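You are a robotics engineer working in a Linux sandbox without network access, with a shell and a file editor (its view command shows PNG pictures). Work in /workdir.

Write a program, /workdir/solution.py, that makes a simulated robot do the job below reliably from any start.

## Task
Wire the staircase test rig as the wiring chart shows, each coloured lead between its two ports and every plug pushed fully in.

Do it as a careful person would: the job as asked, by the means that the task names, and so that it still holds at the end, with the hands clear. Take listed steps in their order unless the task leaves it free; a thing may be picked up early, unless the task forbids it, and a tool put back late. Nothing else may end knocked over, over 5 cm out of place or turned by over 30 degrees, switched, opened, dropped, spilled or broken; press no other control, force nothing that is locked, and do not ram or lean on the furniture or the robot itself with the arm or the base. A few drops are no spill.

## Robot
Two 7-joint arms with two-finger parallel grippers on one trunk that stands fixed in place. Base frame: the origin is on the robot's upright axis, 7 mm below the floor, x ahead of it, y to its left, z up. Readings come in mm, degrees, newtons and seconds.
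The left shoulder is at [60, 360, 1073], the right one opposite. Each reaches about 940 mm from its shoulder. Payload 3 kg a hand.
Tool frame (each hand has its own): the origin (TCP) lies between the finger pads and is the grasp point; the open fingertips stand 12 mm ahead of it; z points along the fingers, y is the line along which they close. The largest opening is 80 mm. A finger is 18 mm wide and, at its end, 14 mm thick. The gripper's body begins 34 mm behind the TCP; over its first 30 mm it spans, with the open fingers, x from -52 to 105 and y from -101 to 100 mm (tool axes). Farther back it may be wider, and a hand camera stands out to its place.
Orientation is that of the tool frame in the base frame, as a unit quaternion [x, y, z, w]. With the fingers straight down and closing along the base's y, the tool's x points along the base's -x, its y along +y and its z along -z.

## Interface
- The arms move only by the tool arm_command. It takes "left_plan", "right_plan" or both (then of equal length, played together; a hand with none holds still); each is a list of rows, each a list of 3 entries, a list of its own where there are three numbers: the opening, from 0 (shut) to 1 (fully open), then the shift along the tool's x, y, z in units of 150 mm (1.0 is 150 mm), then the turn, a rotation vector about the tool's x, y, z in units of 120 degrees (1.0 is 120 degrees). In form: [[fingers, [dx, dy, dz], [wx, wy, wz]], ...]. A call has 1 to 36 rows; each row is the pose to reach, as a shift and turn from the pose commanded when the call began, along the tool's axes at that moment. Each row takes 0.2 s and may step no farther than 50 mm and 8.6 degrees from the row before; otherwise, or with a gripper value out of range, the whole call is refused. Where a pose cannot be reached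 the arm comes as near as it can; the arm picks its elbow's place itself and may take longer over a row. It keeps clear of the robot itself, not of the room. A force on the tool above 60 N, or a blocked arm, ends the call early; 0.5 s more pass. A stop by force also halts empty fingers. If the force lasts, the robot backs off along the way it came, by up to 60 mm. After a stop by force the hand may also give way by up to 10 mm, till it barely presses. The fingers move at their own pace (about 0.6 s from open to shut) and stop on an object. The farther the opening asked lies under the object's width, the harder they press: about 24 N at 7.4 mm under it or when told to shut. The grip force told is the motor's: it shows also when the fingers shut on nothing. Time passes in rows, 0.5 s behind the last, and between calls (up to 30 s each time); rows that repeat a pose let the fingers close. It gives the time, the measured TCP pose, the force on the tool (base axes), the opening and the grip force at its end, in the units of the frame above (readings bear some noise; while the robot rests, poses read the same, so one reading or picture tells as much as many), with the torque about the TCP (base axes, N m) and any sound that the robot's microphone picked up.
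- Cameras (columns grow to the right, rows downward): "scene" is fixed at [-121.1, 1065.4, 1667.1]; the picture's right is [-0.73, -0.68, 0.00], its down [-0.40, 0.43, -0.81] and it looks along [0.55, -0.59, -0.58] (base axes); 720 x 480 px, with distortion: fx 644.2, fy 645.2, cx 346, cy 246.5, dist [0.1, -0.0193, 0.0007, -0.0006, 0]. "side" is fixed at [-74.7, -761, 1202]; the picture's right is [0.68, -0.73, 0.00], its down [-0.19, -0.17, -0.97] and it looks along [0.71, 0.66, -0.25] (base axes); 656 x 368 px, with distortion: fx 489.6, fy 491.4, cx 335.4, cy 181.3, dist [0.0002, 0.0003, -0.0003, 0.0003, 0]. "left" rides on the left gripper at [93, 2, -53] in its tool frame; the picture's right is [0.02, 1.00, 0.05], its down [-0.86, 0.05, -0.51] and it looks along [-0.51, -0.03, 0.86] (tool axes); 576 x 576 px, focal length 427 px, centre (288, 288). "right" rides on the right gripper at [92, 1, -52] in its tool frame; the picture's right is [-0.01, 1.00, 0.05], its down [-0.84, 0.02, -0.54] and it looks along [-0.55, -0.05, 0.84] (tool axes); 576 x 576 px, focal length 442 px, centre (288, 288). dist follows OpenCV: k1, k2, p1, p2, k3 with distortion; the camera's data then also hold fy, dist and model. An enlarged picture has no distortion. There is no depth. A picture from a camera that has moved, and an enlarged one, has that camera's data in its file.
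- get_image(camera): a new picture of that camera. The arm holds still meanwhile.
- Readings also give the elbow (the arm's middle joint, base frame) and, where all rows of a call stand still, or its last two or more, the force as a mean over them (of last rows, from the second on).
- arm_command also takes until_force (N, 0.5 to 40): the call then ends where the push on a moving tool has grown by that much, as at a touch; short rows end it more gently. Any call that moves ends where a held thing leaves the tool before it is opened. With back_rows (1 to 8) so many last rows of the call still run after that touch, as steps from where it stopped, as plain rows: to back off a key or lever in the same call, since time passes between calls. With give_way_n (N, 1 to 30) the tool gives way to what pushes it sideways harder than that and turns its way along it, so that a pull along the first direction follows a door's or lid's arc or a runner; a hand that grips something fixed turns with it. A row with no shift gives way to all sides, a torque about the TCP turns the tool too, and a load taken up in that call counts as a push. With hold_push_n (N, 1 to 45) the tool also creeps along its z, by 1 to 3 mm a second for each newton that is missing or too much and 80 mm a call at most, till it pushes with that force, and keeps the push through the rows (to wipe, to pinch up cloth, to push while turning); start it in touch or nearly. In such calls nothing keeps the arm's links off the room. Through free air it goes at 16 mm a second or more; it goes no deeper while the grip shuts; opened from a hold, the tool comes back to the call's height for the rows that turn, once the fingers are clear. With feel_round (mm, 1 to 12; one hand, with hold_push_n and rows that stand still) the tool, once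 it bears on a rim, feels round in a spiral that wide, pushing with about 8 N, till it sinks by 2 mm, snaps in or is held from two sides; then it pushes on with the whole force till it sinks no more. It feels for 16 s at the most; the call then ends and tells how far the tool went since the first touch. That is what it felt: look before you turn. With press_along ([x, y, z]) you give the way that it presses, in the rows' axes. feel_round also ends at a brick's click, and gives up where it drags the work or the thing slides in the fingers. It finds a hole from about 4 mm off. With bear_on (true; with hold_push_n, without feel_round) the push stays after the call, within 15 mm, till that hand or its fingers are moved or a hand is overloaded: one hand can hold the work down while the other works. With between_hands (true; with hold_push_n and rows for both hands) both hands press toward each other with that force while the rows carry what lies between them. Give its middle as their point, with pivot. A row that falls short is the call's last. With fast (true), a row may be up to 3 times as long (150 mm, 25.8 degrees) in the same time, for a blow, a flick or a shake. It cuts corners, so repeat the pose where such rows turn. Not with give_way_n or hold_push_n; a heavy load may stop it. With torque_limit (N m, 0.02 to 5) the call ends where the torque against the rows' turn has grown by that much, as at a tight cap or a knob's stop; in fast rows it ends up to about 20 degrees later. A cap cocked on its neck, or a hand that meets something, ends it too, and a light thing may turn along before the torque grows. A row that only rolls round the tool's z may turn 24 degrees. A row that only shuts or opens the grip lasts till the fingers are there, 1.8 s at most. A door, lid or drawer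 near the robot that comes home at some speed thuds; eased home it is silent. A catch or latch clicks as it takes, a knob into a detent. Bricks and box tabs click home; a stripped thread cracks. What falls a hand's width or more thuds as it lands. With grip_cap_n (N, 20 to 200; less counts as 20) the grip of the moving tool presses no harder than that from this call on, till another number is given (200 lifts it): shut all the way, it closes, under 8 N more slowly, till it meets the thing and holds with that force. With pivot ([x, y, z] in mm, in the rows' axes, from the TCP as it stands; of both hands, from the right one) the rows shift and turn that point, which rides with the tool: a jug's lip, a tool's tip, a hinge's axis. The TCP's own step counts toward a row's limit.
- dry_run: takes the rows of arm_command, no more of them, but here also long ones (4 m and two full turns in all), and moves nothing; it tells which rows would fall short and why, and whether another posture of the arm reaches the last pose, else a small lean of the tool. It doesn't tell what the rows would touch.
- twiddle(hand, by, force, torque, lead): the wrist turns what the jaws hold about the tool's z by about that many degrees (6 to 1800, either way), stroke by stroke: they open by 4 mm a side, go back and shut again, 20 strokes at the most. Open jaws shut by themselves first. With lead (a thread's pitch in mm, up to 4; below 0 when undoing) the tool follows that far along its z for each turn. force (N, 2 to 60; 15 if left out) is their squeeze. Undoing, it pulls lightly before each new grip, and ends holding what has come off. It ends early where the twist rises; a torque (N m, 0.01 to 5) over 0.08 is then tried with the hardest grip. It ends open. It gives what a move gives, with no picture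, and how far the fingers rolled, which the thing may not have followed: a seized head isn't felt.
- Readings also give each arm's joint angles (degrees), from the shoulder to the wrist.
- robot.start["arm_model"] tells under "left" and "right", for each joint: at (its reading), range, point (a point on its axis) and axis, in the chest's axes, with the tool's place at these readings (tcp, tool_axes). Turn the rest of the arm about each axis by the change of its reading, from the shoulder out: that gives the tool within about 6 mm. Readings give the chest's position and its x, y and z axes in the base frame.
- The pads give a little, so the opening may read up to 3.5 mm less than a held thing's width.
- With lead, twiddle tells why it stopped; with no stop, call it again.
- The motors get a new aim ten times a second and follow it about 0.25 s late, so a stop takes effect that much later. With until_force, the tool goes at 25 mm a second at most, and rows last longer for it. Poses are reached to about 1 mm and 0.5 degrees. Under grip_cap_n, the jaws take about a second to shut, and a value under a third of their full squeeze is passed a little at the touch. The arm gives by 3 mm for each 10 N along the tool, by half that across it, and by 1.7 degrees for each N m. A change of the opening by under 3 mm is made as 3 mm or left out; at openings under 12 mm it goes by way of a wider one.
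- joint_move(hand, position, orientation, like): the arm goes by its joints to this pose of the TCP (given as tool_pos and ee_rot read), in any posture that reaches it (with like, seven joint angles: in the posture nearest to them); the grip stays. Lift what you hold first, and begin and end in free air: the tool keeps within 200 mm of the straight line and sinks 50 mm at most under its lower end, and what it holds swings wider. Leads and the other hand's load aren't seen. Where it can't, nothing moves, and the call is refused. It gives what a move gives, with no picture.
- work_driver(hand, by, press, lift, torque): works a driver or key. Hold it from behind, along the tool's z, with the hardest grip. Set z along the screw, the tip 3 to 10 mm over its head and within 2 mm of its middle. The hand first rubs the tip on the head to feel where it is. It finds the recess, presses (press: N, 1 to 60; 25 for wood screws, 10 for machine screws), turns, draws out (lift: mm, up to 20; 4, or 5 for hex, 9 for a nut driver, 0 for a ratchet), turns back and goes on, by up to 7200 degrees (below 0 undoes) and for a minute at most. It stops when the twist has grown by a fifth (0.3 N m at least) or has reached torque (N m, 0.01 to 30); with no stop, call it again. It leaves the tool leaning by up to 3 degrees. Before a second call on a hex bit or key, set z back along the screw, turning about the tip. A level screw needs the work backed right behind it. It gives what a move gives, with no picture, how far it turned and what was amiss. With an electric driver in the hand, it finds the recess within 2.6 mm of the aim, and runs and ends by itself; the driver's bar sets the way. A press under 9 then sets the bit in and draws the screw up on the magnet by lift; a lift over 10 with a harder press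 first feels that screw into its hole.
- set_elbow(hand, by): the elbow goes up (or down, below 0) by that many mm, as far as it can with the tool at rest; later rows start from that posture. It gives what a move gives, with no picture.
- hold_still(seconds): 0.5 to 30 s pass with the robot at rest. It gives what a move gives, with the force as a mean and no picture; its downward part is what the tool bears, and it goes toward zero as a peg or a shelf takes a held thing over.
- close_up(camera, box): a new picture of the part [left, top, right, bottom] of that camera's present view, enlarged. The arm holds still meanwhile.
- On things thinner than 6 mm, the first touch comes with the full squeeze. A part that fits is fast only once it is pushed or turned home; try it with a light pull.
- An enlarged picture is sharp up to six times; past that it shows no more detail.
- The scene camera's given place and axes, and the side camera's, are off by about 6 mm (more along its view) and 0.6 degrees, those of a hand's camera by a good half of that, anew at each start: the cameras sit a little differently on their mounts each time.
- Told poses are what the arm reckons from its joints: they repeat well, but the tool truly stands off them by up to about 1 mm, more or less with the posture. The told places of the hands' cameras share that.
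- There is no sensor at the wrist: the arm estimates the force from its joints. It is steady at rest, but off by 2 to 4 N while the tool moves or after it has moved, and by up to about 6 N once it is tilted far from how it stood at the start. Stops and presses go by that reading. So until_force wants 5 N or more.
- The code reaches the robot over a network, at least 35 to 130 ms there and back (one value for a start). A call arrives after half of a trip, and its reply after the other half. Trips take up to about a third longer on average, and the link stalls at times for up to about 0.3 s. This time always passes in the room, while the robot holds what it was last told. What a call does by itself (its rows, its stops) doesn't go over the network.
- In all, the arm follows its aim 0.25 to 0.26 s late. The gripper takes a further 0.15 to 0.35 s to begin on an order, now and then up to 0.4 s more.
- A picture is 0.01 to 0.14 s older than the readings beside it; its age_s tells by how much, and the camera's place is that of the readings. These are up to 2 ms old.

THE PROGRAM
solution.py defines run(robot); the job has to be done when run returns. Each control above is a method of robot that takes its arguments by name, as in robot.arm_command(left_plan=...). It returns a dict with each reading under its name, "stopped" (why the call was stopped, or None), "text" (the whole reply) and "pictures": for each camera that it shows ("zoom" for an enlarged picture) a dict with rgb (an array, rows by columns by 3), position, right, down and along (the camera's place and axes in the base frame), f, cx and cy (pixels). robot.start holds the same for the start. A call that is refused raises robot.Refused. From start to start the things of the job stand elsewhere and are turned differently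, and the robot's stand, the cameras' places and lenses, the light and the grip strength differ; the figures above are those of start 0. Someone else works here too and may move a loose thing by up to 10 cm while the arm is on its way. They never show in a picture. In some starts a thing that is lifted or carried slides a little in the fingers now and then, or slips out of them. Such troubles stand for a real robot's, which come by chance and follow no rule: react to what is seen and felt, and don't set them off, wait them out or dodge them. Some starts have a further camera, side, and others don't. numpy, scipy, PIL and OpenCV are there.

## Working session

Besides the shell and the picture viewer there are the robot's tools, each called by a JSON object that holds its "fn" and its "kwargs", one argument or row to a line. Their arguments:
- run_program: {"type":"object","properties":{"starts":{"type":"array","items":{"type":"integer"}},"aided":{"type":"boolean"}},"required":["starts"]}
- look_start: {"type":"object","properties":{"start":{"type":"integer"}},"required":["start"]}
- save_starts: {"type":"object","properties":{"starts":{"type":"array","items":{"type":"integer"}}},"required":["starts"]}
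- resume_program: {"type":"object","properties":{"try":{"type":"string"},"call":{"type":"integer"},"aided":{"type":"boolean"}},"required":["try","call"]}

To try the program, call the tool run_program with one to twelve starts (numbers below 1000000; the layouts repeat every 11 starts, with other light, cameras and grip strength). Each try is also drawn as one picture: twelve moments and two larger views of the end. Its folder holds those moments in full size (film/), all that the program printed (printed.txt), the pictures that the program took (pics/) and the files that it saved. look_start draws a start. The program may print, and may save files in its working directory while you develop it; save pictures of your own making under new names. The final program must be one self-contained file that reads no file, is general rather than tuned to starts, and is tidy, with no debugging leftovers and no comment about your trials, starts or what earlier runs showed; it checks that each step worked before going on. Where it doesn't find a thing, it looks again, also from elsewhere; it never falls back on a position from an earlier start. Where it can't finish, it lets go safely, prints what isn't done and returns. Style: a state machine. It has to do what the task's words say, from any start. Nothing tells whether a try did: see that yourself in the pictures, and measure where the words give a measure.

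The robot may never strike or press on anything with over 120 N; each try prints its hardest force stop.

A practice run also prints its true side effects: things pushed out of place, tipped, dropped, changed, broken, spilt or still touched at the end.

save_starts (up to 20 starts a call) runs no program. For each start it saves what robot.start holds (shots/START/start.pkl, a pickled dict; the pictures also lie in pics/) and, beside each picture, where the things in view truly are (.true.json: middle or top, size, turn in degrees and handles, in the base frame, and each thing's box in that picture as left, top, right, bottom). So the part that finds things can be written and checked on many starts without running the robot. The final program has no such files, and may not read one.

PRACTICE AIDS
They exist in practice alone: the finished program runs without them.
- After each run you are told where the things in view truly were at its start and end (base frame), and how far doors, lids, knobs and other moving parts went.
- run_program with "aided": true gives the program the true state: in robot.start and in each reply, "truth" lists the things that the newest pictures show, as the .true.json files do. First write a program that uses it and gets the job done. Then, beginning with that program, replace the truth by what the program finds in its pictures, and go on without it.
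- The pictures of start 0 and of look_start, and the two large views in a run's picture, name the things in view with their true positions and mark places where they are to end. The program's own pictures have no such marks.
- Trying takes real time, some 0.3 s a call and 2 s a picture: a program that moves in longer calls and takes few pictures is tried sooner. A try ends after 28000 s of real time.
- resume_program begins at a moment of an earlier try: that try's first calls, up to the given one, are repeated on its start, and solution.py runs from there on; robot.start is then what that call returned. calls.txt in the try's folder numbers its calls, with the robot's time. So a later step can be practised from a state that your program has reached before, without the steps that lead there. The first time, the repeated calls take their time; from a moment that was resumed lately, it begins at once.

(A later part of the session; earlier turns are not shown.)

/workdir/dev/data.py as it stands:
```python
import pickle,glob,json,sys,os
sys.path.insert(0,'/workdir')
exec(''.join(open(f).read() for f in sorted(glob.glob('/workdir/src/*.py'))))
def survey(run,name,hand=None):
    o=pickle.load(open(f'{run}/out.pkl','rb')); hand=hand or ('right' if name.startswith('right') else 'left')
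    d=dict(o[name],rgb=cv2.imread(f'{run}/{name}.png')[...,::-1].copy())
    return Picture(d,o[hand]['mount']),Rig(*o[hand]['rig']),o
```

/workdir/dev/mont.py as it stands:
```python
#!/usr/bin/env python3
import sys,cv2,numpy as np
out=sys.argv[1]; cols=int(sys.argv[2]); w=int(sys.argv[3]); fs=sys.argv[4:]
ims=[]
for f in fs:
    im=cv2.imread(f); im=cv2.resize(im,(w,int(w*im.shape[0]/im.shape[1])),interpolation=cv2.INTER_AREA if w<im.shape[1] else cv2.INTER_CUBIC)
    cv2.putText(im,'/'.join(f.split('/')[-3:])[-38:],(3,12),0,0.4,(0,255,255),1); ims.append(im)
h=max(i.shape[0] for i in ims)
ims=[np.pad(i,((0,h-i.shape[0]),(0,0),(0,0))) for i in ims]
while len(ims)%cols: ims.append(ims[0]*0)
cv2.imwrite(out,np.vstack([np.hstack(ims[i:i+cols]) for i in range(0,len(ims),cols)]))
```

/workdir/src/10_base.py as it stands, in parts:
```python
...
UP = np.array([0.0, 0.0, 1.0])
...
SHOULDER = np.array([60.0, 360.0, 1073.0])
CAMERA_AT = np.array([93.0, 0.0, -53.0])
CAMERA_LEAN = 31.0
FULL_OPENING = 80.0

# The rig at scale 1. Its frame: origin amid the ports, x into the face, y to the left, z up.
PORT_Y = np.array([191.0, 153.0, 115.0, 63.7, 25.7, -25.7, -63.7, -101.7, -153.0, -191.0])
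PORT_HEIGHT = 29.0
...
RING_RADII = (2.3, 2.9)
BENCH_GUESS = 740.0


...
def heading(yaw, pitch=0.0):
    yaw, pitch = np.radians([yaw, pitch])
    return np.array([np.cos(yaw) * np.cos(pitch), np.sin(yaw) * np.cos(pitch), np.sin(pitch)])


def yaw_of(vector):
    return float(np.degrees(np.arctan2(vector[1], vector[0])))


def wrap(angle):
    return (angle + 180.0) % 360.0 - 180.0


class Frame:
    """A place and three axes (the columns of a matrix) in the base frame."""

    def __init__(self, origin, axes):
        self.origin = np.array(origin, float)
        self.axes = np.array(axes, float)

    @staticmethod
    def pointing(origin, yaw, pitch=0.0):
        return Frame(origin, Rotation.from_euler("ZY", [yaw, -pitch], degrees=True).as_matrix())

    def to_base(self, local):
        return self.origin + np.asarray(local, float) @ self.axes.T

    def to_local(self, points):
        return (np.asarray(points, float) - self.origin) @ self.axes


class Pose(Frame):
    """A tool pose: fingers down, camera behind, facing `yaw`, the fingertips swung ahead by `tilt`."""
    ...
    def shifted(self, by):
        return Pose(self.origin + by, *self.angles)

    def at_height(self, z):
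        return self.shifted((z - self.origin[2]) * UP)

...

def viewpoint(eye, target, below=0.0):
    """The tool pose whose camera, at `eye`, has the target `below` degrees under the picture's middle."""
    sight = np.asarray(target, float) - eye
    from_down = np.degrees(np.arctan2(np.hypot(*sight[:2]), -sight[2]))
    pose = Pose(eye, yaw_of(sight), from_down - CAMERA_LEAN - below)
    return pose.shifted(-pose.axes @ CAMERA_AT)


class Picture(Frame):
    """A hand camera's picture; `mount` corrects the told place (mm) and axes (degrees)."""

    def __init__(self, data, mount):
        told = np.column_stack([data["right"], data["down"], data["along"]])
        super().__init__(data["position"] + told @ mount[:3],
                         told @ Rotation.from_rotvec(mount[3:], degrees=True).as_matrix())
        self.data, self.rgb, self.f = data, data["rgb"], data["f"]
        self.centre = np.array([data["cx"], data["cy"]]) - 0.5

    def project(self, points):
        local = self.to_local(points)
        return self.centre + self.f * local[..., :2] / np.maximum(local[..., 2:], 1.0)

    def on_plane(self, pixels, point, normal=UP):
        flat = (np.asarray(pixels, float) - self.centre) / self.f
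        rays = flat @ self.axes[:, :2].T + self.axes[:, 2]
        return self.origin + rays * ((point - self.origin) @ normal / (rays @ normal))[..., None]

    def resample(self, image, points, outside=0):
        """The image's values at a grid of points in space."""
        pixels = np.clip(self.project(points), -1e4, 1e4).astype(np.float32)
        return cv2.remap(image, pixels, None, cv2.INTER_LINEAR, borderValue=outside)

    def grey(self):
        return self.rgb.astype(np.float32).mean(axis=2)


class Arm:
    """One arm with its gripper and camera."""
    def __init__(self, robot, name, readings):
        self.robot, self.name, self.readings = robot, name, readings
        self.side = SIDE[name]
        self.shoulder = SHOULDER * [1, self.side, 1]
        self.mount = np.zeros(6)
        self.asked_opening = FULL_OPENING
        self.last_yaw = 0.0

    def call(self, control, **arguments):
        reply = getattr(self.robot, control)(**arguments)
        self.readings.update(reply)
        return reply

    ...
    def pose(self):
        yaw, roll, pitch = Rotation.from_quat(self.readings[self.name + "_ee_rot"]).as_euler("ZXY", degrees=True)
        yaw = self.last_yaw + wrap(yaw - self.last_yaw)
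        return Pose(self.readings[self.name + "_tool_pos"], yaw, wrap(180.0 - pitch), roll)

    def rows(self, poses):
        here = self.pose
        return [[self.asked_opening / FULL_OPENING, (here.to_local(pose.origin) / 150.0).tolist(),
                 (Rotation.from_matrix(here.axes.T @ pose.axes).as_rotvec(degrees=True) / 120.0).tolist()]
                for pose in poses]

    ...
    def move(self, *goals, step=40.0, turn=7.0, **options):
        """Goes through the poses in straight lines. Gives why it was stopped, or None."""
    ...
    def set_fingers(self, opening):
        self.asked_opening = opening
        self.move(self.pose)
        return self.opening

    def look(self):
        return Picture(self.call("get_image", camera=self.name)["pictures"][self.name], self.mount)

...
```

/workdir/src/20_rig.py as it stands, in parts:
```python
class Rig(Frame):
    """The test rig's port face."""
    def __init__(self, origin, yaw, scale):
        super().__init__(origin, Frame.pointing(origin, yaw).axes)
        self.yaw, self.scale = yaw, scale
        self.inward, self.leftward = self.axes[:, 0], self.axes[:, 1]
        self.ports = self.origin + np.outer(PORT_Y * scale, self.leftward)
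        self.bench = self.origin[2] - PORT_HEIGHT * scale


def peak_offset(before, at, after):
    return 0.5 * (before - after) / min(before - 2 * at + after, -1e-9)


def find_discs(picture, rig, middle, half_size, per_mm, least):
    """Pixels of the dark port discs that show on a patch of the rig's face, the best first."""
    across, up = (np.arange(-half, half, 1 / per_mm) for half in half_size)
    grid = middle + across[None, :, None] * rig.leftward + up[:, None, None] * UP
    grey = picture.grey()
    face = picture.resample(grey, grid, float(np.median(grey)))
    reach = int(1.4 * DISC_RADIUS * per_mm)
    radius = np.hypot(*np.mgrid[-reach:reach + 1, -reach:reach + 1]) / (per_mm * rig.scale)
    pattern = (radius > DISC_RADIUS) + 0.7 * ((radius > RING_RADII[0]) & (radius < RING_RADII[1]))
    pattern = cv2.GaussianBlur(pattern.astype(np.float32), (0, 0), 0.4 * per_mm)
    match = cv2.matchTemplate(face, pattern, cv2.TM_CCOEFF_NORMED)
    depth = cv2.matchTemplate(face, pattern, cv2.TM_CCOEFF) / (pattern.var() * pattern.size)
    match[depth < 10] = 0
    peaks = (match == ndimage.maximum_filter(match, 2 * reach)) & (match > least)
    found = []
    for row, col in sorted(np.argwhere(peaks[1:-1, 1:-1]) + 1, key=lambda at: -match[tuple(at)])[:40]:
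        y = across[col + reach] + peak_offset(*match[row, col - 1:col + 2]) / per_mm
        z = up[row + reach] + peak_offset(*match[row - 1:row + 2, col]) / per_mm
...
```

View /workdir/tmp/m.png

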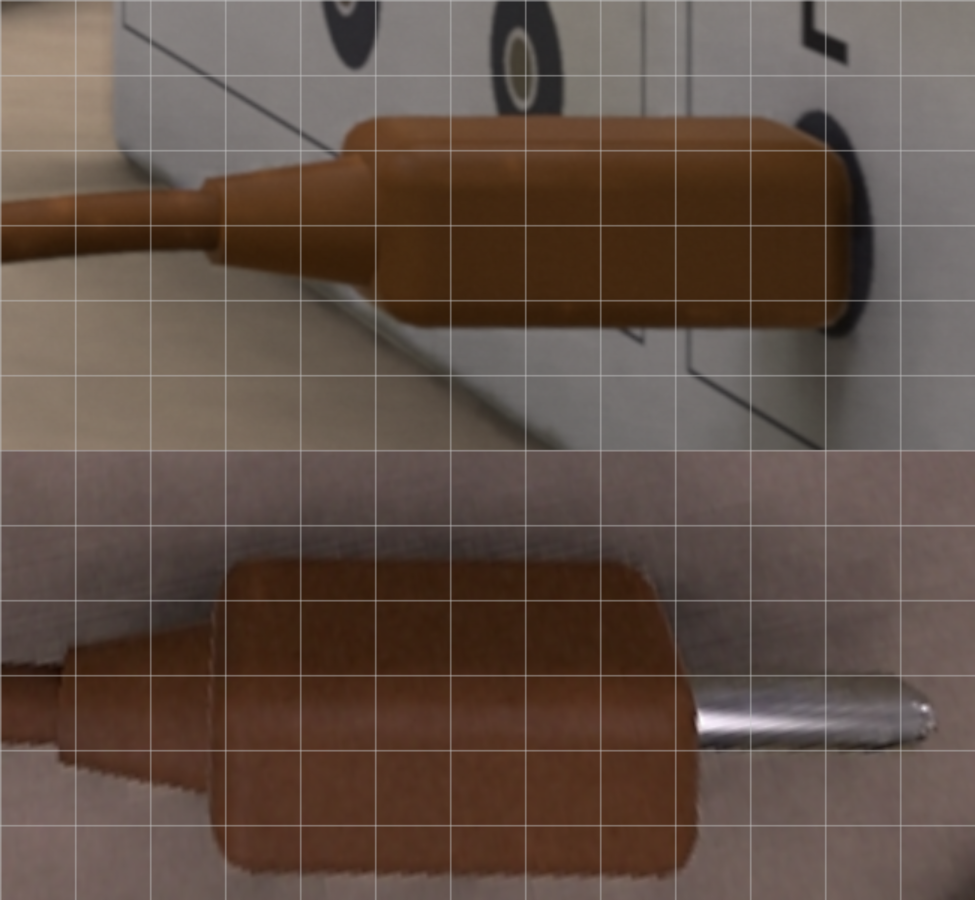

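```bash
cd /workdir; cat src/10_base.py src/20_rig.py > solution.py; cat >> solution.py <<'E'
def run(robot):
    readings=dict(robot.start); a=Arm(robot,'left',readings); b=Arm(robot,'right',readings)
    b.move(Pose([450,-520,1050],0))
    rig=Rig([745,-96.5,773.6],-1.94,1.0085); a.mount=np.array([-2.04,-2.71,6.83,.15,-.02,-.13]); bench=rig.bench
    a.asked_opening=20
    for yaw,tilt,h,x0 in ((0,0,15,-65),(0,15,16,-60),(-90,0,15,-125),(-180,0,15,-135),(-180,15,16,-140)):
        g=Pose(rig.to_base([x0,140,0]),rig.yaw+yaw,tilt)
        a.move(g.at_height(bench+130)); a.move(g.at_height(bench+h),step=5,until_force=8)
        st=a.move(g.at_height(bench+h).shifted(55*rig.inward),step=3,until_force=6)
        print(yaw,tilt,rig.to_local(a.pose.origin).round(1),bool(st),readings['left_joint angles'])
        a.move(g.at_height(bench+h),g.at_height(bench+130))
    g=Pose(rig.to_base([-90,140,0]),rig.yaw,45); a.move(g.at_height(bench+130)); a.move(g.at_height(bench+20),step=4,until_force=7); print('tilt45 touch',a.pose.origin[2]-bench)
    a.move(g.at_height(bench+130))
    def tr():
        a.call('get_image',camera='scene'); print([(t['name'][:3],t['centre'],t['yaw']+90) for t in readings['truth'] if 'plug' in t['name'] and t['centre'][1]>0])
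    tr()
    for p,yaw,tilt,to in (([806,260],0,15,[660,230]),([826,228],-42,0,[700,150])):
        g=Pose([*p,bench+110],yaw,tilt); a.move(g); pic=a.look()
        pts=np.array([*p,bench+2])+np.arange(-14,14,.5)[None,:,None]*heading(yaw+90); v=pic.resample(pic.rgb,pts)[0].astype(float); k=np.argmax(ndimage.gaussian_filter1d(v[:,0]/(v[:,2]+5),3))
        g=Pose(pts[0,k],yaw,tilt); print(g.origin)
        a.move(g.at_height(bench+35)); st=a.move(g.at_height(bench+9),step=3,until_force=6); print('touch',a.pose.origin[2]-bench,st)
        print('grip',a.set_fingers(0),a.force); a.look()
        st=a.move(g.at_height(bench+45),Pose([*to,bench+35],yaw,tilt),Pose([to[0]-20,to[1],bench+18],yaw,tilt),step=10,until_force=12); print(st,a.opening); a.look()
        a.set_fingers(20); a.move(a.pose.at_height(bench+200)); a.look(); tr()
    print(robot.dry_run(left_plan=a.rows([a.pose.shifted(UP*20)])))
E
```

```text
(no output)
```

{"fn": "run_program", "kwargs": {
  "starts": [1],
  "aided": true
}}

```text
start 1: the program ran to its end; ended at 115 s after 50 calls; force stops 0; side effects: none; picture: runs/008_start1/film.png
truly, at the start (base frame, mm): brown test lead middle [769.0, 257.0, 749.0]; brown plug middle [862.0, 198.0, 751.0], turned -132.0 degrees; brown plug middle [846.0, 179.0, 751.0], turned -127.0 degrees; black test lead middle [665.0, 402.0, 747.0]; black plug middle [777.0, 409.0, 751.0], turned -98.0 degrees; black plug middle [771.0, 365.0, 751.0], turned -98.0 degrees; yellow test lead middle [775.0, 277.0, 749.0]; yellow plug middle [883.0, 302.0, 751.0], turned -87.0 degrees; yellow plug middle [883.0, 282.0, 751.0], turned -76.0 degrees; red test lead middle [822.0, -350.0, 747.0]; red plug middle [933.0, -334.0, 751.0], turned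 -117.0 degrees; red plug middle [913.0, -374.0, 751.0], turned -117.0 degrees; blue test lead middle [819.0, -434.0, 747.0]; blue plug middle [930.0, -433.0, 751.0], turned -101.0 degrees; blue plug middle [922.0, -476.0, 751.0], turned -101.0 degrees; right test rig rocker middle [791.0, -162.0, 823.0], turned to -6.0 degrees (shut -6.0, open 6.0)
truly, at the end (base frame, mm): brown test lead middle [705.0, 224.0, 750.0]; brown plug middle [689.0, 114.0, 751.0], turned -178.0 degrees; brown plug middle [813.0, 181.0, 751.0], turned -107.0 degrees; black test lead middle [665.0, 402.0, 747.0]; black plug middle [777.0, 409.0, 751.0], turned -98.0 degrees; black plug middle [771.0, 365.0, 751.0], turned -98.0 degrees; yellow test lead middle [666.0, 289.0, 748.0]; yellow plug middle [798.0, 289.0, 751.0], turned -96.0 degrees; yellow plug middle [737.0, 223.0, 751.0], turned -110.0 degrees; red test lead middle [822.0, -350.0, 747.0]; red plug middle [933.0, -334.0, 751.0], turned -117.0 degrees; red plug middle [913.0, -374.0, 751.0], turned -117.0 degrees; blue test lead middle [819.0, -434.0, 747.0]; blue plug middle [930.0, -433.0, 751.0], turned -101.0 degrees; blue plug middle [922.0, -476.0, 751.0], turned -101.0 degrees; left test rig rocker middle [798.0, 56.0, 823.0], turned to -6.0 degrees (shut -6.0, open 6.0)
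truly, parts that move: right test rig rocker turns from -6 (shut) to 6 (open) degrees: -6 at the start, -6 to -6 on the way, -6 at the end; left test rig rocker turns from -6 (shut) to 6 (open) degrees: -6 at the start, -6 to -6 on the way, -6 at the end
[[688.0, 140.0, 752.0], [788.0, 189.0, 751.0], [689.0, 289.0, 753.0], [664.0, 275.0, 748.0]], 'top_z': 756.0}, {'name': 'brown plug', 'centre': [689.0, 114.0, 751.0], 'size': [12.0, 12.0, 57.0], 'yaw': -178.0, 'tilt': 89, 'foot_top_z': [744.0, 758.0]}, {'name': 'brown plug', 'centre': [813.0, 181.0, 751.0], 'size': [12.0, 12.0, 57.0], 'yaw': -107.0, 'tilt': 90, 'foot_top_z': [744.0, 757.0]}, {'name': 'black test lead', 'centre': [665.0, 402.0, 747.0], 'corners': [[745.0, 368.0, 751.0], [751.0, 412.0, 751.0], [598.0, 428.0, 747.0], [595.0, 395.0, 747.0]], 'top_z': 751.0}, {'name': 'black plug', 'centre': [777.0, 409.0, 751.0], 'size': [12.0, 12.0, 57.0], 'yaw': -98.0, 'tilt': 90, 'foot_top_z': [744.0, 757.0]}, {'name': 'black plug', 'centre': [771.0, 365.0, 751.0], 'size': [12.0, 12.0, 57.0], 'yaw': -98.0, 'tilt': 90, 'foot_top_z': [744.0, 757.0]}, {'name': 'yellow test lead', 'centre': [666.0, 289.0, 748.0], 'corners': [[712.0, 232.0, 752.0], [772.0, 292.0, 751.0], [617.0, 330.0, 747.0], [610.0, 279.0, 747.0]], 'top_z': 752.0}, {'name': 'yellow plug', 'centre': [798.0, 289.0, 751.0], 'size': [12.0, 12.0, 57.0], 'yaw': -96.0, 'tilt': 90, 'foot_top_z': [744.0, 757.0]}, {'name': 'yellow plug', 'centre': [737.0, 223.0, 751.0], 'size': [12.0, 12.0, 57.0], 'yaw': -110.0, 'tilt': 89, 'foot_top_z': [744.0, 758.0]}, {'name': 'red test lead', 'centre': [822.0, -350.0, 747.0], 'corners': [[757.0, -384.0, 747.0], [890.0, -362.0, 751.0], [910.0, -322.0, 751.0], [754.0, -357.0, 746.0]], 'top_z': 751.0}, {'name': 'red plug', 'centre':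 [933.0, -334.0, 751.0], 'size': [12.0, 12.0, 57.0], 'yaw': -117.0, 'tilt': 90, 'foot_top_z': [744.0, 757.0]}, {'name': 'red plug', 'centre': [913.0, -374.0, 751.0], 'size': [12.0, 12.0, 57.0], 'yaw': -117.0, 'tilt': 90, 'foot_top_z': [744.0, 757.0]}, {'name': 'blue test lead', 'centre': [819.0, -434.0, 747.0], 'corners': [[896.0, -471.0, 751.0], [904.0, -428.0, 751.0], [754.0, -406.0, 747.0], [748.0, -438.0, 747.0]], 'top_z': 751.0}, {'name': 'blue plug', 'centre': [930.0, -433.0, 751.0], 'size': [12.0, 12.0, 57.0], 'yaw': -101.0, 'tilt': 90, 'foot_top_z': [744.0, 757.0]}, {'name': 'blue plug', 'centre': [922.0, -476.0, 751.0], 'size': [12.0, 12.0, 57.0], 'yaw': -101.0, 'tilt': 90, 'foot_top_z': [744.0, 757.0]}, {'name': 'left test rig rocker', 'centre': [798.0, 56.0, 823.0], 'handles': [[814.0, 56.0, 829.0]], 'moves': 'turns', 'axis': [0.03, 1.0, 0.0], 'pivot': [798.0, 56.0, 822.0], 'now': -6.0, 'shut_open': [-6.0, 6.0]}], 'pictures': {}}
```

```bash
cd /workdir; cut -c1-300 runs/008_start1/printed.txt; P=runs/008_start1/pics; dev/mont.py tmp/m.png 4 320 $(ls $P/*left.png | grep -v 000_)
```

```text
0 0 [-52.3 140.8 -13.9] True [21.5, 53.6, 5.7, 84.2, -7.3, 42.4, 28.2]
0 15 [-32.2 140.1 -13.8] True [26.1, 52.5, -0.5, 90.8, -14.7, 23.6, 36.6]
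-90 0 [-100.5  140.2  -14.2] True [9.7, 49.4, 19.9, 96.6, -24.8, 38.1, -48.9]
-180 0 [-99.3 140.  -14.8] True [-0.7, 53.9, 32.2, 94.9, -39.6, 43.0, -131.0]
-180 15 [-123.3  139.7  -13.1] True [-2.1, 57.5, 36.3, 88.3, -29.1, 58.7, -139.3]
tilt45 touch 26.24649999999997
[('bro', [862.0, 198.0, 751.0], -42.0), ('bro', [846.0, 179.0, 751.0], -37.0), ('bla', [777.0, 409.0, 751.0], -8.0), ('bla', [771.0, 365.0, 751.0], -8.0), ('yel', [883.0, 302.0, 751.0], 3.0), ('yel', [883.0, 282.0, 751.0], 14.0)]
[806.     263.     746.3535]
touch 17.846499999999992 stopped in row 9 (left hand): the force on the tool changed by as much as was asked; the commanded pose now lies on the row's line, as far along as the tool got
grip 3.1 [ 2.  -4.4  2.7]
None 2.7
[('bro', [854.0, 206.0, 751.0], -29.0), ('bro', [813.0, 181.0, 751.0], -17.0), ('bla', [777.0, 409.0, 751.0], -8.0), ('bla', [771.0, 365.0, 751.0], -8.0), ('yel', [798.0, 289.0, 751.0], -6.0), ('yel', [735.0, 224.0, 752.0], -17.0)]
[821.65065106 223.16955863 746.3535    ]
touch 12.4464999999999 stopped in row 9 (left hand): the force on the tool changed by as much as was asked; the commanded pose now lies on the row's line, as far along as the tool got
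grip 2.7 [ 0.7 -0.1 -0.7]
None 2.7
[('bro', [689.0, 114.0, 751.0], -88.0), ('bro', [813.0, 181.0, 751.0], -17.0), ('bla', [777.0, 409.0, 751.0], -8.0), ('bla', [771.0, 365.0, 751.0], -8.0), ('yel', [798.0, 289.0, 751.0], -6.0), ('yel', [737.0, 223.0, 751.0], -20.0)]
{'stopped': None, 'text': 'every row is in reach', 'every row is in reach': '', 'truth': [{'name': 'brown test lead', 'centre': [705.0, 224.0, 750.0], 'corners': [[688.0, 140.0, 752.0], [788.0, 189.0, 751.0], [689.0, 289.0, 753.0], [664.0, 275.0, 748.0]], 'top_z': 756.0}, {'name': 'brown plug', 'cen
```

View /workdir/tmp/m.png

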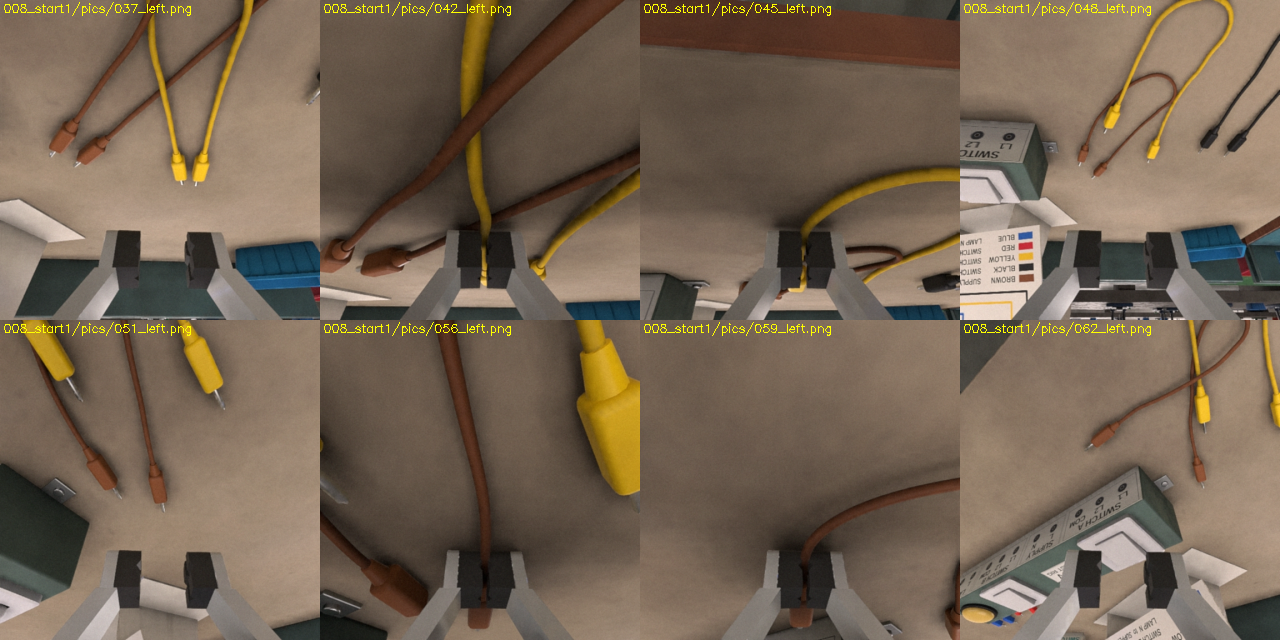

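```bash
cd /workdir; python3 - <<'E'
import re
s=open('src/10_base.py').read()
s=s.replace('''CAMERA_AT = np.array([93.0, 0.0, -53.0])
CAMERA_LEAN = 31.0
FULL_OPENING = 80.0
''','''FULL_OPENING = 80.0
FINGER_TIP, FINGER_HALF_WIDTH, FINGER_THICKNESS = 12.0, 9.0, 14.0
WRIST_BACK, WRIST_ASIDE, WRIST_REACH = 207.0, 88.0, 700.0
''')
s=s.replace('''BENCH_GUESS = 740.0
''','''RIG_DEPTH, RIG_HALF_LENGTH, RIG_HEIGHT, ROCKER_HEIGHT = 88.0, 223.0, 70.0, 88.0
BENCH_GUESS = 740.0

# A lead at scale 1. A plug's frame: origin where the pin leaves the body, x along the pin.
PIN, BODY, BOOT = 15.0, 31.0, 10.0
HALF_BODY, BODY_ROUNDING, BOOT_RADII, CORD_RADIUS = 6.2, 2.2, (4.2, 2.8), 1.8
CORD_LENGTH = 320.0

# What a pixel or a cell of the bench map shows: a lead's colour (its index) or one of the rest.
COLOURS = ("brown", "black", "yellow", "red", "blue")
BROWN, BLACK, YELLOW, RED, BLUE, FREE, BLOCKED, UNSEEN = range(8)
''')
a=s.index('def viewpoint('); b=s.index('class Picture')
s=s[:a]+s[b:]
s=s.replace('''class Frame:''','''def box(*ranges):
    """The corners of a box, or the points of a grid."""
    return np.array(list(itertools.product(*ranges)), float)


def disc_kernel(radius):
    size = 2 * int(round(radius)) + 1
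    return cv2.getStructuringElement(cv2.MORPH_ELLIPSE, (size, size))


def grown(mask, radius):
    return cv2.dilate(mask.astype(np.uint8), disc_kernel(radius)) > 0


def distance_to(mask):
    return cv2.distanceTransform((~mask).astype(np.uint8), cv2.DIST_L2, 5)


class Frame:''')
s=s.replace('''    def grey(self):''','''    def covering(self, *solids):
        """A mask of the pixels that convex solids, given by their corners, cover."""
        mask = np.zeros(self.rgb.shape[:2], np.uint8)
        for corners in solids:
            ahead = self.to_local(corners)[:, 2] > 10
            if not ahead.all():
                corners = np.concatenate([np.linspace(a, b, 30) for a, b in itertools.combinations(corners, 2)])
                corners = corners[self.to_local(corners)[:, 2] > 10]
            if len(corners):
                cv2.fillConvexPoly(mask, cv2.convexHull(self.project(corners).round().astype(np.int32)), 1)
        return mask > 0

    def grey(self):''')
s=s.replace('''        self.last_yaw = 0.0

''','''        self.last_yaw = 0.0
        self.first_picture, self.first_pose = robot.start["pictures"][name], self.pose

''')
a=s.index('    def look(self):')
s=s[:a]+'''    def view_from(self, pose):
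        """The camera's geometry with the tool at that pose."""
        data = dict(self.first_picture)
        data["position"] = pose.to_base(self.first_pose.to_local(data["position"]))
        for axis in ("right", "down", "along"):
            data[axis] = pose.axes @ self.first_pose.axes.T @ data[axis]
        return Picture(data, self.mount)

    def viewpoint(self, eye, target, below=0.0):
        """The pose whose camera, at `eye`, has the target `below` degrees under the picture's middle."""
        upright = self.view_from(Pose(np.zeros(3), 0.0))
        lean = np.degrees(np.arctan2(upright.axes[0, 2], -upright.axes[2, 2]))
        sight = np.asarray(target, float) - eye
        pose = Pose(eye, yaw_of(sight), np.degrees(np.arctan2(np.hypot(*sight[:2]), -sight[2])) - lean - below)
        return pose.shifted(eye - self.view_from(pose).origin)

    def look(self):
        return Picture(self.call("get_image", camera=self.name)["pictures"][self.name], self.mount)

    def look_closer(self, point, radius):
        """An enlarged picture of what lies within `radius` of a point."""
        view = self.view_from(self.pose)
        size = view.rgb.shape[0]
        half = int(np.clip(view.f * radius / view.to_local(point)[2], size / 12, size / 2))
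        col, row = np.clip(view.project(point), half, size - half).astype(int).tolist()
        reply = self.call("close_up", camera=self.name, box=[col - half, row - half, col + half, row + half])
        return Picture(reply["pictures"]["zoom"], self.mount)

    def fingers(self, margin):
        """Convex solids round the fingers as they stand."""
        inner, wide = self.opening / 2 - margin, FINGER_HALF_WIDTH + margin
        outer = self.opening / 2 + FINGER_THICKNESS + margin
        tip = box((-wide, wide), (inner, outer), (-10, FINGER_TIP + margin))
        root = np.vstack([box((-wide, wide), (inner, outer), [-5]),
                          box((-wide - 2, wide + 2), (inner, outer + 13), (-20, -45))])
        return [self.pose.to_base(solid * [1, side, 1]) for solid in (tip, root) for side in (1, -1)]


'''
open('src/10_base.py','w').write(s)
s=open('src/20_rig.py').read()
s=s.replace('''PORT_HEIGHT * scale

''','''PORT_HEIGHT * scale
        self.depth, self.half_length = RIG_DEPTH * scale, RIG_HALF_LENGTH * scale

    def spot(self, x, y, height=0.0):
        """A point by its place in the rig's frame and its height over the bench."""
        return self.to_base([x, y, self.bench + height - self.origin[2]])

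    def solid(self, margin):
        ends = (-self.half_length - margin, self.half_length + margin)
        case = box((-margin, self.depth + margin), ends, (0, RIG_HEIGHT * self.scale + margin))
        controls = box((20, self.depth - 20), (-self.half_length + 30, self.half_length - 40), [ROCKER_HEIGHT])
        return np.array([self.spot(*corner) for corner in np.vstack([case, controls])])

    def distance(self, points):
        """How far points lie outside the rig's outline, seen from above; below 0 inside."""
        local = self.to_local(points)
        x, y = np.abs(local[..., 0] - self.depth / 2) - self.depth / 2, np.abs(local[..., 1]) - self.half_length
        return np.hypot(np.maximum(x, 0), np.maximum(y, 0)) + np.minimum(np.maximum(x, y), 0)

    def seat(self, port):
        """The frame of a plug that is fully in that port."""
        return Frame(self.ports[port], self.axes)

''',1)
open('src/20_rig.py','w').write(s)
E
cat > src/30_see.py <<'E'
def relative_to_bench(picture, likely_bench):
    """The picture's colours as multiples of the bench top's colour around each pixel."""
    rgb = cv2.GaussianBlur(picture.rgb.astype(np.float32), (0, 0), 0.7) + 2.0
    small = cv2.resize(rgb, None, fx=0.25, fy=0.25, interpolation=cv2.INTER_AREA)
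    typical = np.median(rgb[likely_bench] if likely_bench.any() else rgb.reshape(-1, 3), axis=0)
    bench = np.broadcast_to(typical, small.shape)
    for _ in range(3):
        change = np.log(small / bench)
        alike = ((np.ptp(change, axis=2) < 0.1) & (np.abs(change.mean(axis=2)) < 0.25)).astype(np.float32)
        weight = cv2.GaussianBlur(alike, (0, 0), 8)[..., None]
        bench = (cv2.GaussianBlur(small * alike[..., None], (0, 0), 8) + 1e-3 * typical) / (weight + 1e-3)
    return rgb / cv2.resize(bench, rgb.shape[1::-1])


def label_colours(ratio):
    """For each pixel the lead colour that it shows, or FREE."""
    r, g, b = np.moveaxis(ratio, -1, 0)
    hue = np.clip((g - b) / np.maximum(r - b, 0.05), -0.1, 1.5)
    labels = np.full(r.shape, FREE, np.uint8)
    labels[((b - r) / b > 0.62) | (((b - r) / b > 0.42) & (b > 0.95))] = BLUE
    labels[(hue > 0.62) & ((r - b) / r > 0.42) & (r > 0.6)] = YELLOW
    labels[(r - g) / r - 0.5 * hue > 0.38] = RED
    fringe = grown(labels != FREE, 2)
    labels[~fringe & (hue <= 0.62) & ((r - g) / r > 0.17) & ((r - b) / r > 0.22) & (g < 0.85)] = BROWN
    labels[~grown(labels != FREE, 2) & (np.maximum(r, g) < 0.56)] = BLACK
    return labels


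def plug_solids(scale):
    """Points on a plug's rounded body and on its boot."""
    ball = np.array([heading(yaw, pitch) for yaw in range(0, 360, 18) for pitch in range(-90, 91, 18)])
    core = HALF_BODY - BODY_ROUNDING
    corners = box((BODY_ROUNDING - BODY, -BODY_ROUNDING), (-core, core), (-core, core))
    body = (corners[:, None] + BODY_ROUNDING * ball).reshape(-1, 3)
    ring = np.array([heading(90, pitch) for pitch in range(0, 360, 15)])
    boot = np.vstack([ring * BOOT_RADII[0] - [BODY, 0, 0], ring * BOOT_RADII[1] - [BODY + BOOT, 0, 0]])
    return body * scale, boot * scale


def plug_outline(picture, plug, solids):
    """Pixels along a plug's outline, a millimetre apart, and the outward step of a millimetre at each."""
    per_mm = picture.f / picture.to_local(plug.origin)[2]
    hulls = [cv2.convexHull(picture.project(plug.to_base(solid)).astype(np.float32))[:, 0] for solid in solids]
    cord = picture.project(plug.to_base([solids[1][:, 0].min(), 0, 0]))
    pixels, normals = [], []
    for hull, other in zip(hulls, hulls[::-1]):
        edges = np.roll(hull, -1, axis=0) - hull
        lengths = np.linalg.norm(edges, axis=1) + 1e-9
        starts = np.r_[0, np.cumsum(lengths)]
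        along = np.arange(0, starts[-1], per_mm)
        edge = np.searchsorted(starts, along, "right") - 1
        direction = edges[edge] / lengths[edge, None]
        points = hull[edge] + direction * (along - starts[edge])[:, None]
        keep = np.array([cv2.pointPolygonTest(other, tuple(point), True) < -0.5 * per_mm for point in points.tolist()])
        keep &= np.linalg.norm(points - cord, axis=1) > 0.9 * BOOT_RADII[1] * per_mm
        pixels.append(points[keep])
        normals.append(direction[keep][:, ::-1] * [per_mm, -per_mm])
    return np.vstack(pixels), np.vstack(normals)


def fit_plug(picture, mask, hidden, plug, solids, turn_axis, stages):
    """Shifts and turns a plug in the plane across `turn_axis` till its outline suits the mask best.

    Each stage gives the reach and the step of the shifts, then those of the turns.
    Also gives the share of the visible outline that the mask bears out, and that outline's length.
    """
    def values(image, pixels):
        return cv2.remap(image, pixels.astype(np.float32), None, cv2.INTER_LINEAR)

    visible = (~hidden).astype(np.float32)
    share = length = 0.0
    for reach, step, turn_reach, turn_step in stages:
        middle = plug.to_base([-BODY / 2, 0, 0])
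        per_mm = picture.f / picture.to_local(middle)[2]
        band = max(1.0, step)
        soft = cv2.GaussianBlur(mask.astype(np.float32), (0, 0), 0.6 * band * per_mm)
        offsets = np.arange(-reach, reach + step / 2, step)
        shifts = box(offsets, offsets) @ [plug.axes[:, 0], np.cross(turn_axis, plug.axes[:, 0])]
        moves = (picture.project(middle + shifts) - picture.project(middle))[:, None]
        options = []
        for angle in np.arange(-turn_reach, turn_reach + turn_step / 2, turn_step):
            axes = Rotation.from_rotvec(angle * turn_axis, degrees=True).as_matrix() @ plug.axes
            turned = Frame(middle + axes[:, 0] * BODY / 2, axes)
            pixels, normals = plug_outline(picture, turned, solids)
            seen = values(visible, pixels + moves)
            step_down = values(soft, pixels + moves - band * normals) - values(soft, pixels + moves + band * normals)
            support = (seen * step_down).sum(axis=1)
            score = support / (seen.sum(axis=1) + 10.0)
            k = score.argmax()
            options.append((score[k], support[k], seen[k].sum(), Frame(turned.origin + shifts[k], axes)))
        _, support, length, plug = max(options, key=lambda option: option[0])
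        share = support / max(length, 1.0)
    return plug, share, length


def find_lying_plugs(picture, labels, colour, rig, solids):
    """The plugs of one colour that lie on the bench, each with the share of its outline that shows."""
    mask = labels == colour
    hidden = (labels == UNSEEN) | grown((labels < FREE) & (labels != BLACK) & ~mask, 1)
    level = (rig.bench + HALF_BODY * rig.scale) * UP
    rows, cols = np.nonzero(mask)
    places = picture.on_plane(np.column_stack([cols, rows]), level)
    thickness = distance_to(~mask)[rows, cols] * picture.to_local(places)[:, 2] / picture.f
    found = []
    for _ in range(8):
        if not len(thickness) or thickness.max() < 0.7 * HALF_BODY:
            break
        place = places[thickness.argmax()]
        start = Frame.pointing(place + [BODY / 2, 0, 0], 0.0)
        plug, share, length = fit_plug(picture, mask, hidden, start, solids, UP,
                                       [(14, 2.0, 175, 10), (3, 0.5, 10, 2)])
        thickness[np.linalg.norm(places - place, axis=1) < 8] = 0
        middle = plug.to_base([-BODY / 2, 0, 0])
        known = any(np.linalg.norm(other.to_local(middle) + [BODY / 2, 0, 0]) < 10 for other, _ in found)
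        if share > 0.5 and length > 50 and not known:
            found.append((plug, share))
            local = plug.to_local(places)
            thickness[(np.abs(local[:, 0] + BODY / 2) < BODY / 2 + 4) & (np.abs(local[:, 1]) < HALF_BODY + 2)] = 0
    return sorted(found, key=lambda item: -item[1])[:2]


class BenchMap:
    """What lies where on the bench, in cells of 1 mm laid out along the rig's axes."""

    CORNER = np.array([-340.0, -800.0])
    SHAPE = (720, 1600)

    def __init__(self, rig):
        self.rig = rig
        self.solids = plug_solids(rig.scale)
        self.cells = np.full(self.SHAPE, UNSEEN, np.uint8)
        self.plugs = {colour: [] for colour in range(len(COLOURS))}
        x, y = np.indices(self.SHAPE, np.float32)
        self.flat = (x + self.CORNER[0])[..., None] * rig.inward + (y + self.CORNER[1])[..., None] * rig.leftward

    def index(self, points):
        at = np.rint(self.rig.to_local(points)[..., :2] - self.CORNER).astype(int)
        return np.clip(at[..., 0], 0, self.SHAPE[0] - 1), np.clip(at[..., 1], 0, self.SHAPE[1] - 1)

    def update(self, picture, fingers, taken_ports):
        """Enters what the picture shows. Gives the plugs that it shows, by colour."""
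        rig = self.rig
        around_plug = box((-BODY - BOOT - 3, 0), (-10, 10), (-10, 10))
        hidden = picture.covering(rig.solid(4.0), *fingers,
                                  *(rig.seat(port).to_base(around_plug) for port in taken_ports))
        ratio = relative_to_bench(picture, ~hidden & picture.covering(
            np.array([rig.spot(x, y) for x, y in box((-190, 150), (-520, 520))])))
        labels = label_colours(ratio)
        change = np.log(ratio)
        strange = (np.ptp(change, axis=2) > 0.16) | (change.mean(axis=2) > 0.2) | (change.mean(axis=2) < -0.42)
        labels[(labels == FREE) & strange] = BLOCKED
        labels[hidden] = UNSEEN

        grid = self.flat + rig.spot(0, 0, CORD_RADIUS)
        pixels = np.clip(picture.project(grid), -1e4, 1e4).astype(np.float32)
        offset = grid - picture.origin
        pixels[np.hypot(offset[..., 0], offset[..., 1]) > -2.2 * offset[..., 2]] = -1e4
        cells = cv2.remap(labels, pixels, None, cv2.INTER_NEAREST, borderValue=UNSEEN)
        bulky = (distance_to(distance_to(cells == FREE) > 22) < 25) & (cells != FREE) & (cells != UNSEEN)

        rows, cols = np.nonzero(labels < FREE)
        at = self.index(picture.on_plane(np.column_stack([cols, rows]), rig.spot(0, 0, CORD_RADIUS)))
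        no_lead = bulky[at] | (cells[at] == UNSEEN)
        labels[rows[no_lead], cols[no_lead]] = BLOCKED
        shown = {colour: [plug for plug, _ in find_lying_plugs(picture, labels, colour, rig, self.solids)]
                 for colour in self.plugs}

        # A plug is entered with its true outline, not with the wider one that a slanted view gives it.
        for colour, plugs in shown.items():
            for plug in plugs:
                own = picture.covering(plug.to_base(box((-BODY, 1), (-8, 8), (-7, 7))))
                labels[own & ((labels == colour) | (labels == BLACK))] = FREE
        cells = cv2.remap(labels, pixels, None, cv2.INTER_NEAREST, borderValue=UNSEEN)
        cells[cells == BLOCKED] = FREE
        cells[bulky] = BLOCKED
        seen = cells != UNSEEN
        self.cells[seen] = cells[seen]
        well_seen = distance_to(~seen) > 12
        for colour, plugs in shown.items():
            earlier = [plug for plug in self.plugs[colour]
                       if not well_seen[self.index(plug.to_base(box((-BODY - BOOT, 0), [0], [0])))].all()
                       and all(np.linalg.norm(plug.origin - new.origin) > 10 for new in plugs)]
            self.plugs[colour] = (plugs + earlier)[:2]
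            for plug in plugs:
                self.cells[self.index(plug.to_base(PLUG_FOOTPRINT * rig.scale))] = colour
        return shown

    def trace(self, colour, plug):
        """Points along the cord, 4 mm apart, from a plug's boot on for as far as the cord shows."""
        own = cv2.GaussianBlur((self.cells == colour).astype(np.float32), (0, 0), 1.3)
        covered = grown((self.cells < FREE) & (self.cells != colour), 2) | (self.cells > FREE)
        worth = np.maximum(np.minimum(own, 0.8) - 0.3, np.where(covered, -0.05, -0.6))
        turns = np.array([0, -5, 5, -12, 12, -22, 22.0])
        paths = plug.to_base([[[-(BODY + BOOT) * self.rig.scale, 0, 0]]])
        yaws, scores = np.array([yaw_of(-plug.axes[:, 0])]), np.zeros(1)
        best, best_score = paths[0], 0.0
        for _ in range(int(CORD_LENGTH * self.rig.scale / 4)):
            parent = np.repeat(np.arange(len(paths)), len(turns))
            turn = np.tile(turns, len(paths))
            yaws = yaws[parent] + turn
            ends = paths[parent, -1] + 4.0 * np.column_stack(
                [np.cos(np.radians(yaws)), np.sin(np.radians(yaws)), np.zeros(len(yaws))])
            gain = worth[self.index(ends)]
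            visited = np.linalg.norm(paths[parent] - ends[:, None], axis=2).min(axis=1) < 3.0
            scores = scores[parent] + np.where(visited, np.minimum(gain, 0), gain) - (turn / 40) ** 2
            order = np.argsort(-scores)
            _, first = np.unique(np.rint(np.c_[ends[order, :2], yaws[order] / 8]), axis=0, return_index=True)
            keep = order[np.sort(first)[:50]]
            paths = np.concatenate([paths[parent[keep]], ends[keep, None]], axis=1)
            yaws, scores = yaws[keep], scores[keep]
            if scores[0] > best_score:
                best, best_score = paths[0], scores[0]
        return best


PLUG_FOOTPRINT = np.vstack([box(np.arange(-BODY, 0, 0.5), np.arange(-6, 6.1, 0.5), [0]),
                            box(np.arange(-BODY - BOOT, PIN, 0.5), np.arange(-1.5, 1.6, 0.5), [0])])


E
cat >> dev/data.py <<'E'
PAL=np.array([[30,80,150],[0,0,0],[0,220,240],[0,0,255],[255,80,0],[225,225,225],[150,110,150],[110,110,110]],np.uint8)
def draw_map(m,traces=True):
    im=PAL[m.cells].copy()
    P=lambda X: np.column_stack(m.index(np.atleast_2d(X))[::-1]).astype(np.int32)
    for c,pl in m.plugs.items():
        for p in pl:
            a,b=P(p.to_base([[-15,0,0],[25,0,0]])); cv2.arrowedLine(im,tuple(a.tolist()),tuple(b.tolist()),(0,160,0),1)
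            if traces:
                for q in P(m.trace(c,p)): im[q[1],q[0]]=(0,255,0)
    return im
class FakeArm:
    def __init__(s,state,h):
        s.pose=Frame(state[h+'_tool_pos'],Rotation.from_quat(state[h+'_ee_rot']).as_matrix()); s.opening=state[h+'_opening']
    fingers=Arm.fingers
E
cat > tmp/t1.py <<'E'
exec(open('dev/data.py').read())
import time
np.set_printoptions(precision=1,suppress=True,linewidth=200)
ims=[]
for s in (1,2,4,9):
  run=f'runs/007_start{s}'; row=[]
  for h,n in (('right','over'),('left','over'),('left','near')):
    p,rig,o=survey(run,f'{h}_{n}'); st=o[f'{h}_{n}']['state']
    m=BenchMap(rig); t=time.time(); sh=m.update(p,FakeArm(st,h).fingers(3),[]); t=time.time()-t
    out=[]
    for c,pl in sh.items():
        for q in pl:
            mid=q.to_base([-13,0,0]); T=[x for x in st['truth'] if x['name']==COLOURS[c]+' plug']
            x=min(T,key=lambda x:np.linalg.norm(x['centre']-mid)); out.append(f"{COLOURS[c][:3]} {(mid-x['centre'])[:2]} {wrap(yaw_of(q.axes[:,0])-x['yaw']-90):.0f} L{len(m.trace(c,q))*4}")
    print(s,h,n,f'{t:.1f}s','; '.join(out))
    im=draw_map(m); row.append(im[:,50:700] if h=='right' else im[:,900:1550])
  ims.append(np.hstack(row))
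cv2.imwrite('tmp/m.png',cv2.resize(np.vstack(ims),None,fx=.55,fy=.55,interpolation=cv2.INTER_AREA))
E
python3 tmp/t1.py
```

```text
1 right over 1.0s bla [ 484.7 -687.4] -83 L4; bla [ 476.7 -925.3] 93 L4; red [-1.7  0.6] 2 L324; red [-1.7  1.2] 0 L324; blu [-1.2  0.9] 2 L324; blu [-1.   0.2] 0 L324
1 left over 1.6s bro [-1.   0.7] 0 L324; bro [-0.8  1.3] 1 L324; yel [-0.8 -0. ] 1 L324; yel [-0.7 -0.3] 0 L324
1 left near 0.5s bro [-0.5  0.8] 0 L324; bro [-0.9  1.3] 1 L324; bla [-1.5 -0.5] 1 L44; yel [-1.  0.] 0 L324; yel [-0.8  0.1] 1 L324
2 right over 0.5s red [-1.1 -0.8] 0 L328; red [-1.5 -0.5] 0 L328; blu [0.4 0.9] 1 L328; blu [-0.4  1.2] 1 L328
2 left over 0.6s bro [-1.3  0.7] -1 L328; bro [-1.7  1.1] -1 L328; bla [-1.1 -0.1] 1 L328; bla [-2.2  0.7] 1 L328; yel [-1.4  1.2] 0 L328; yel [-1.8  0.5] 0 L328
2 left near 0.5s bro [-0.6 -0.2] -1 L84; bro [-0.7  0.5] 1 L112; bla [-1.1 -0.9] 1 L4; yel [-0.5  0.6] 2 L328; yel [-1.  0.] 2 L328
4 right over 0.9s red [-1.   1.3] 1 L324; red [0.  1.5] 1 L324; blu [0.3 1.5] -1 L324; blu [0.1 1.8] 1 L324
4 left over 0.6s bro [-1.1  0.9] 0 L324; bro [-0.9  0.9] 0 L324; bla [-0.9  1.3] 1 L324; bla [-1.4  1.6] 1 L324; yel [-0.6  1. ] 1 L324; yel [-1.1  1. ] -1 L324
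4 left near 0.5s bro [ 0.2 -0.1] 0 L324; bro [0.2 0.2] 0 L324; yel [0.8 0.8] 1 L324; yel [0.8 0.4] 1 L324
9 right over 0.5s red [ 1.3 -2.4] 0 L320; red [ 1.7 -2.2] 0 L320; blu [ 0.8 -3.1] -1 L320; blu [ 2.  -4.1] -1 L320
9 left over 1.0s bro [-1.5 -2.8] 0 L320; bro [-1.7 -3. ] 0 L320; yel [-1.2 -3.2] 0 L320; yel [-1.7 -3.3] -1 L320
9 left near 0.6s bro [-0.4 -1.8] 0 L320; bro [-0.8 -0.7] 2 L320; bla [-1.9 -1.9] 2 L108; bla [-1.7 -1.3] 0 L36; yel [-0.8 -1.9] 0 L320; yel [-1.1 -1.4] -1 L320
```

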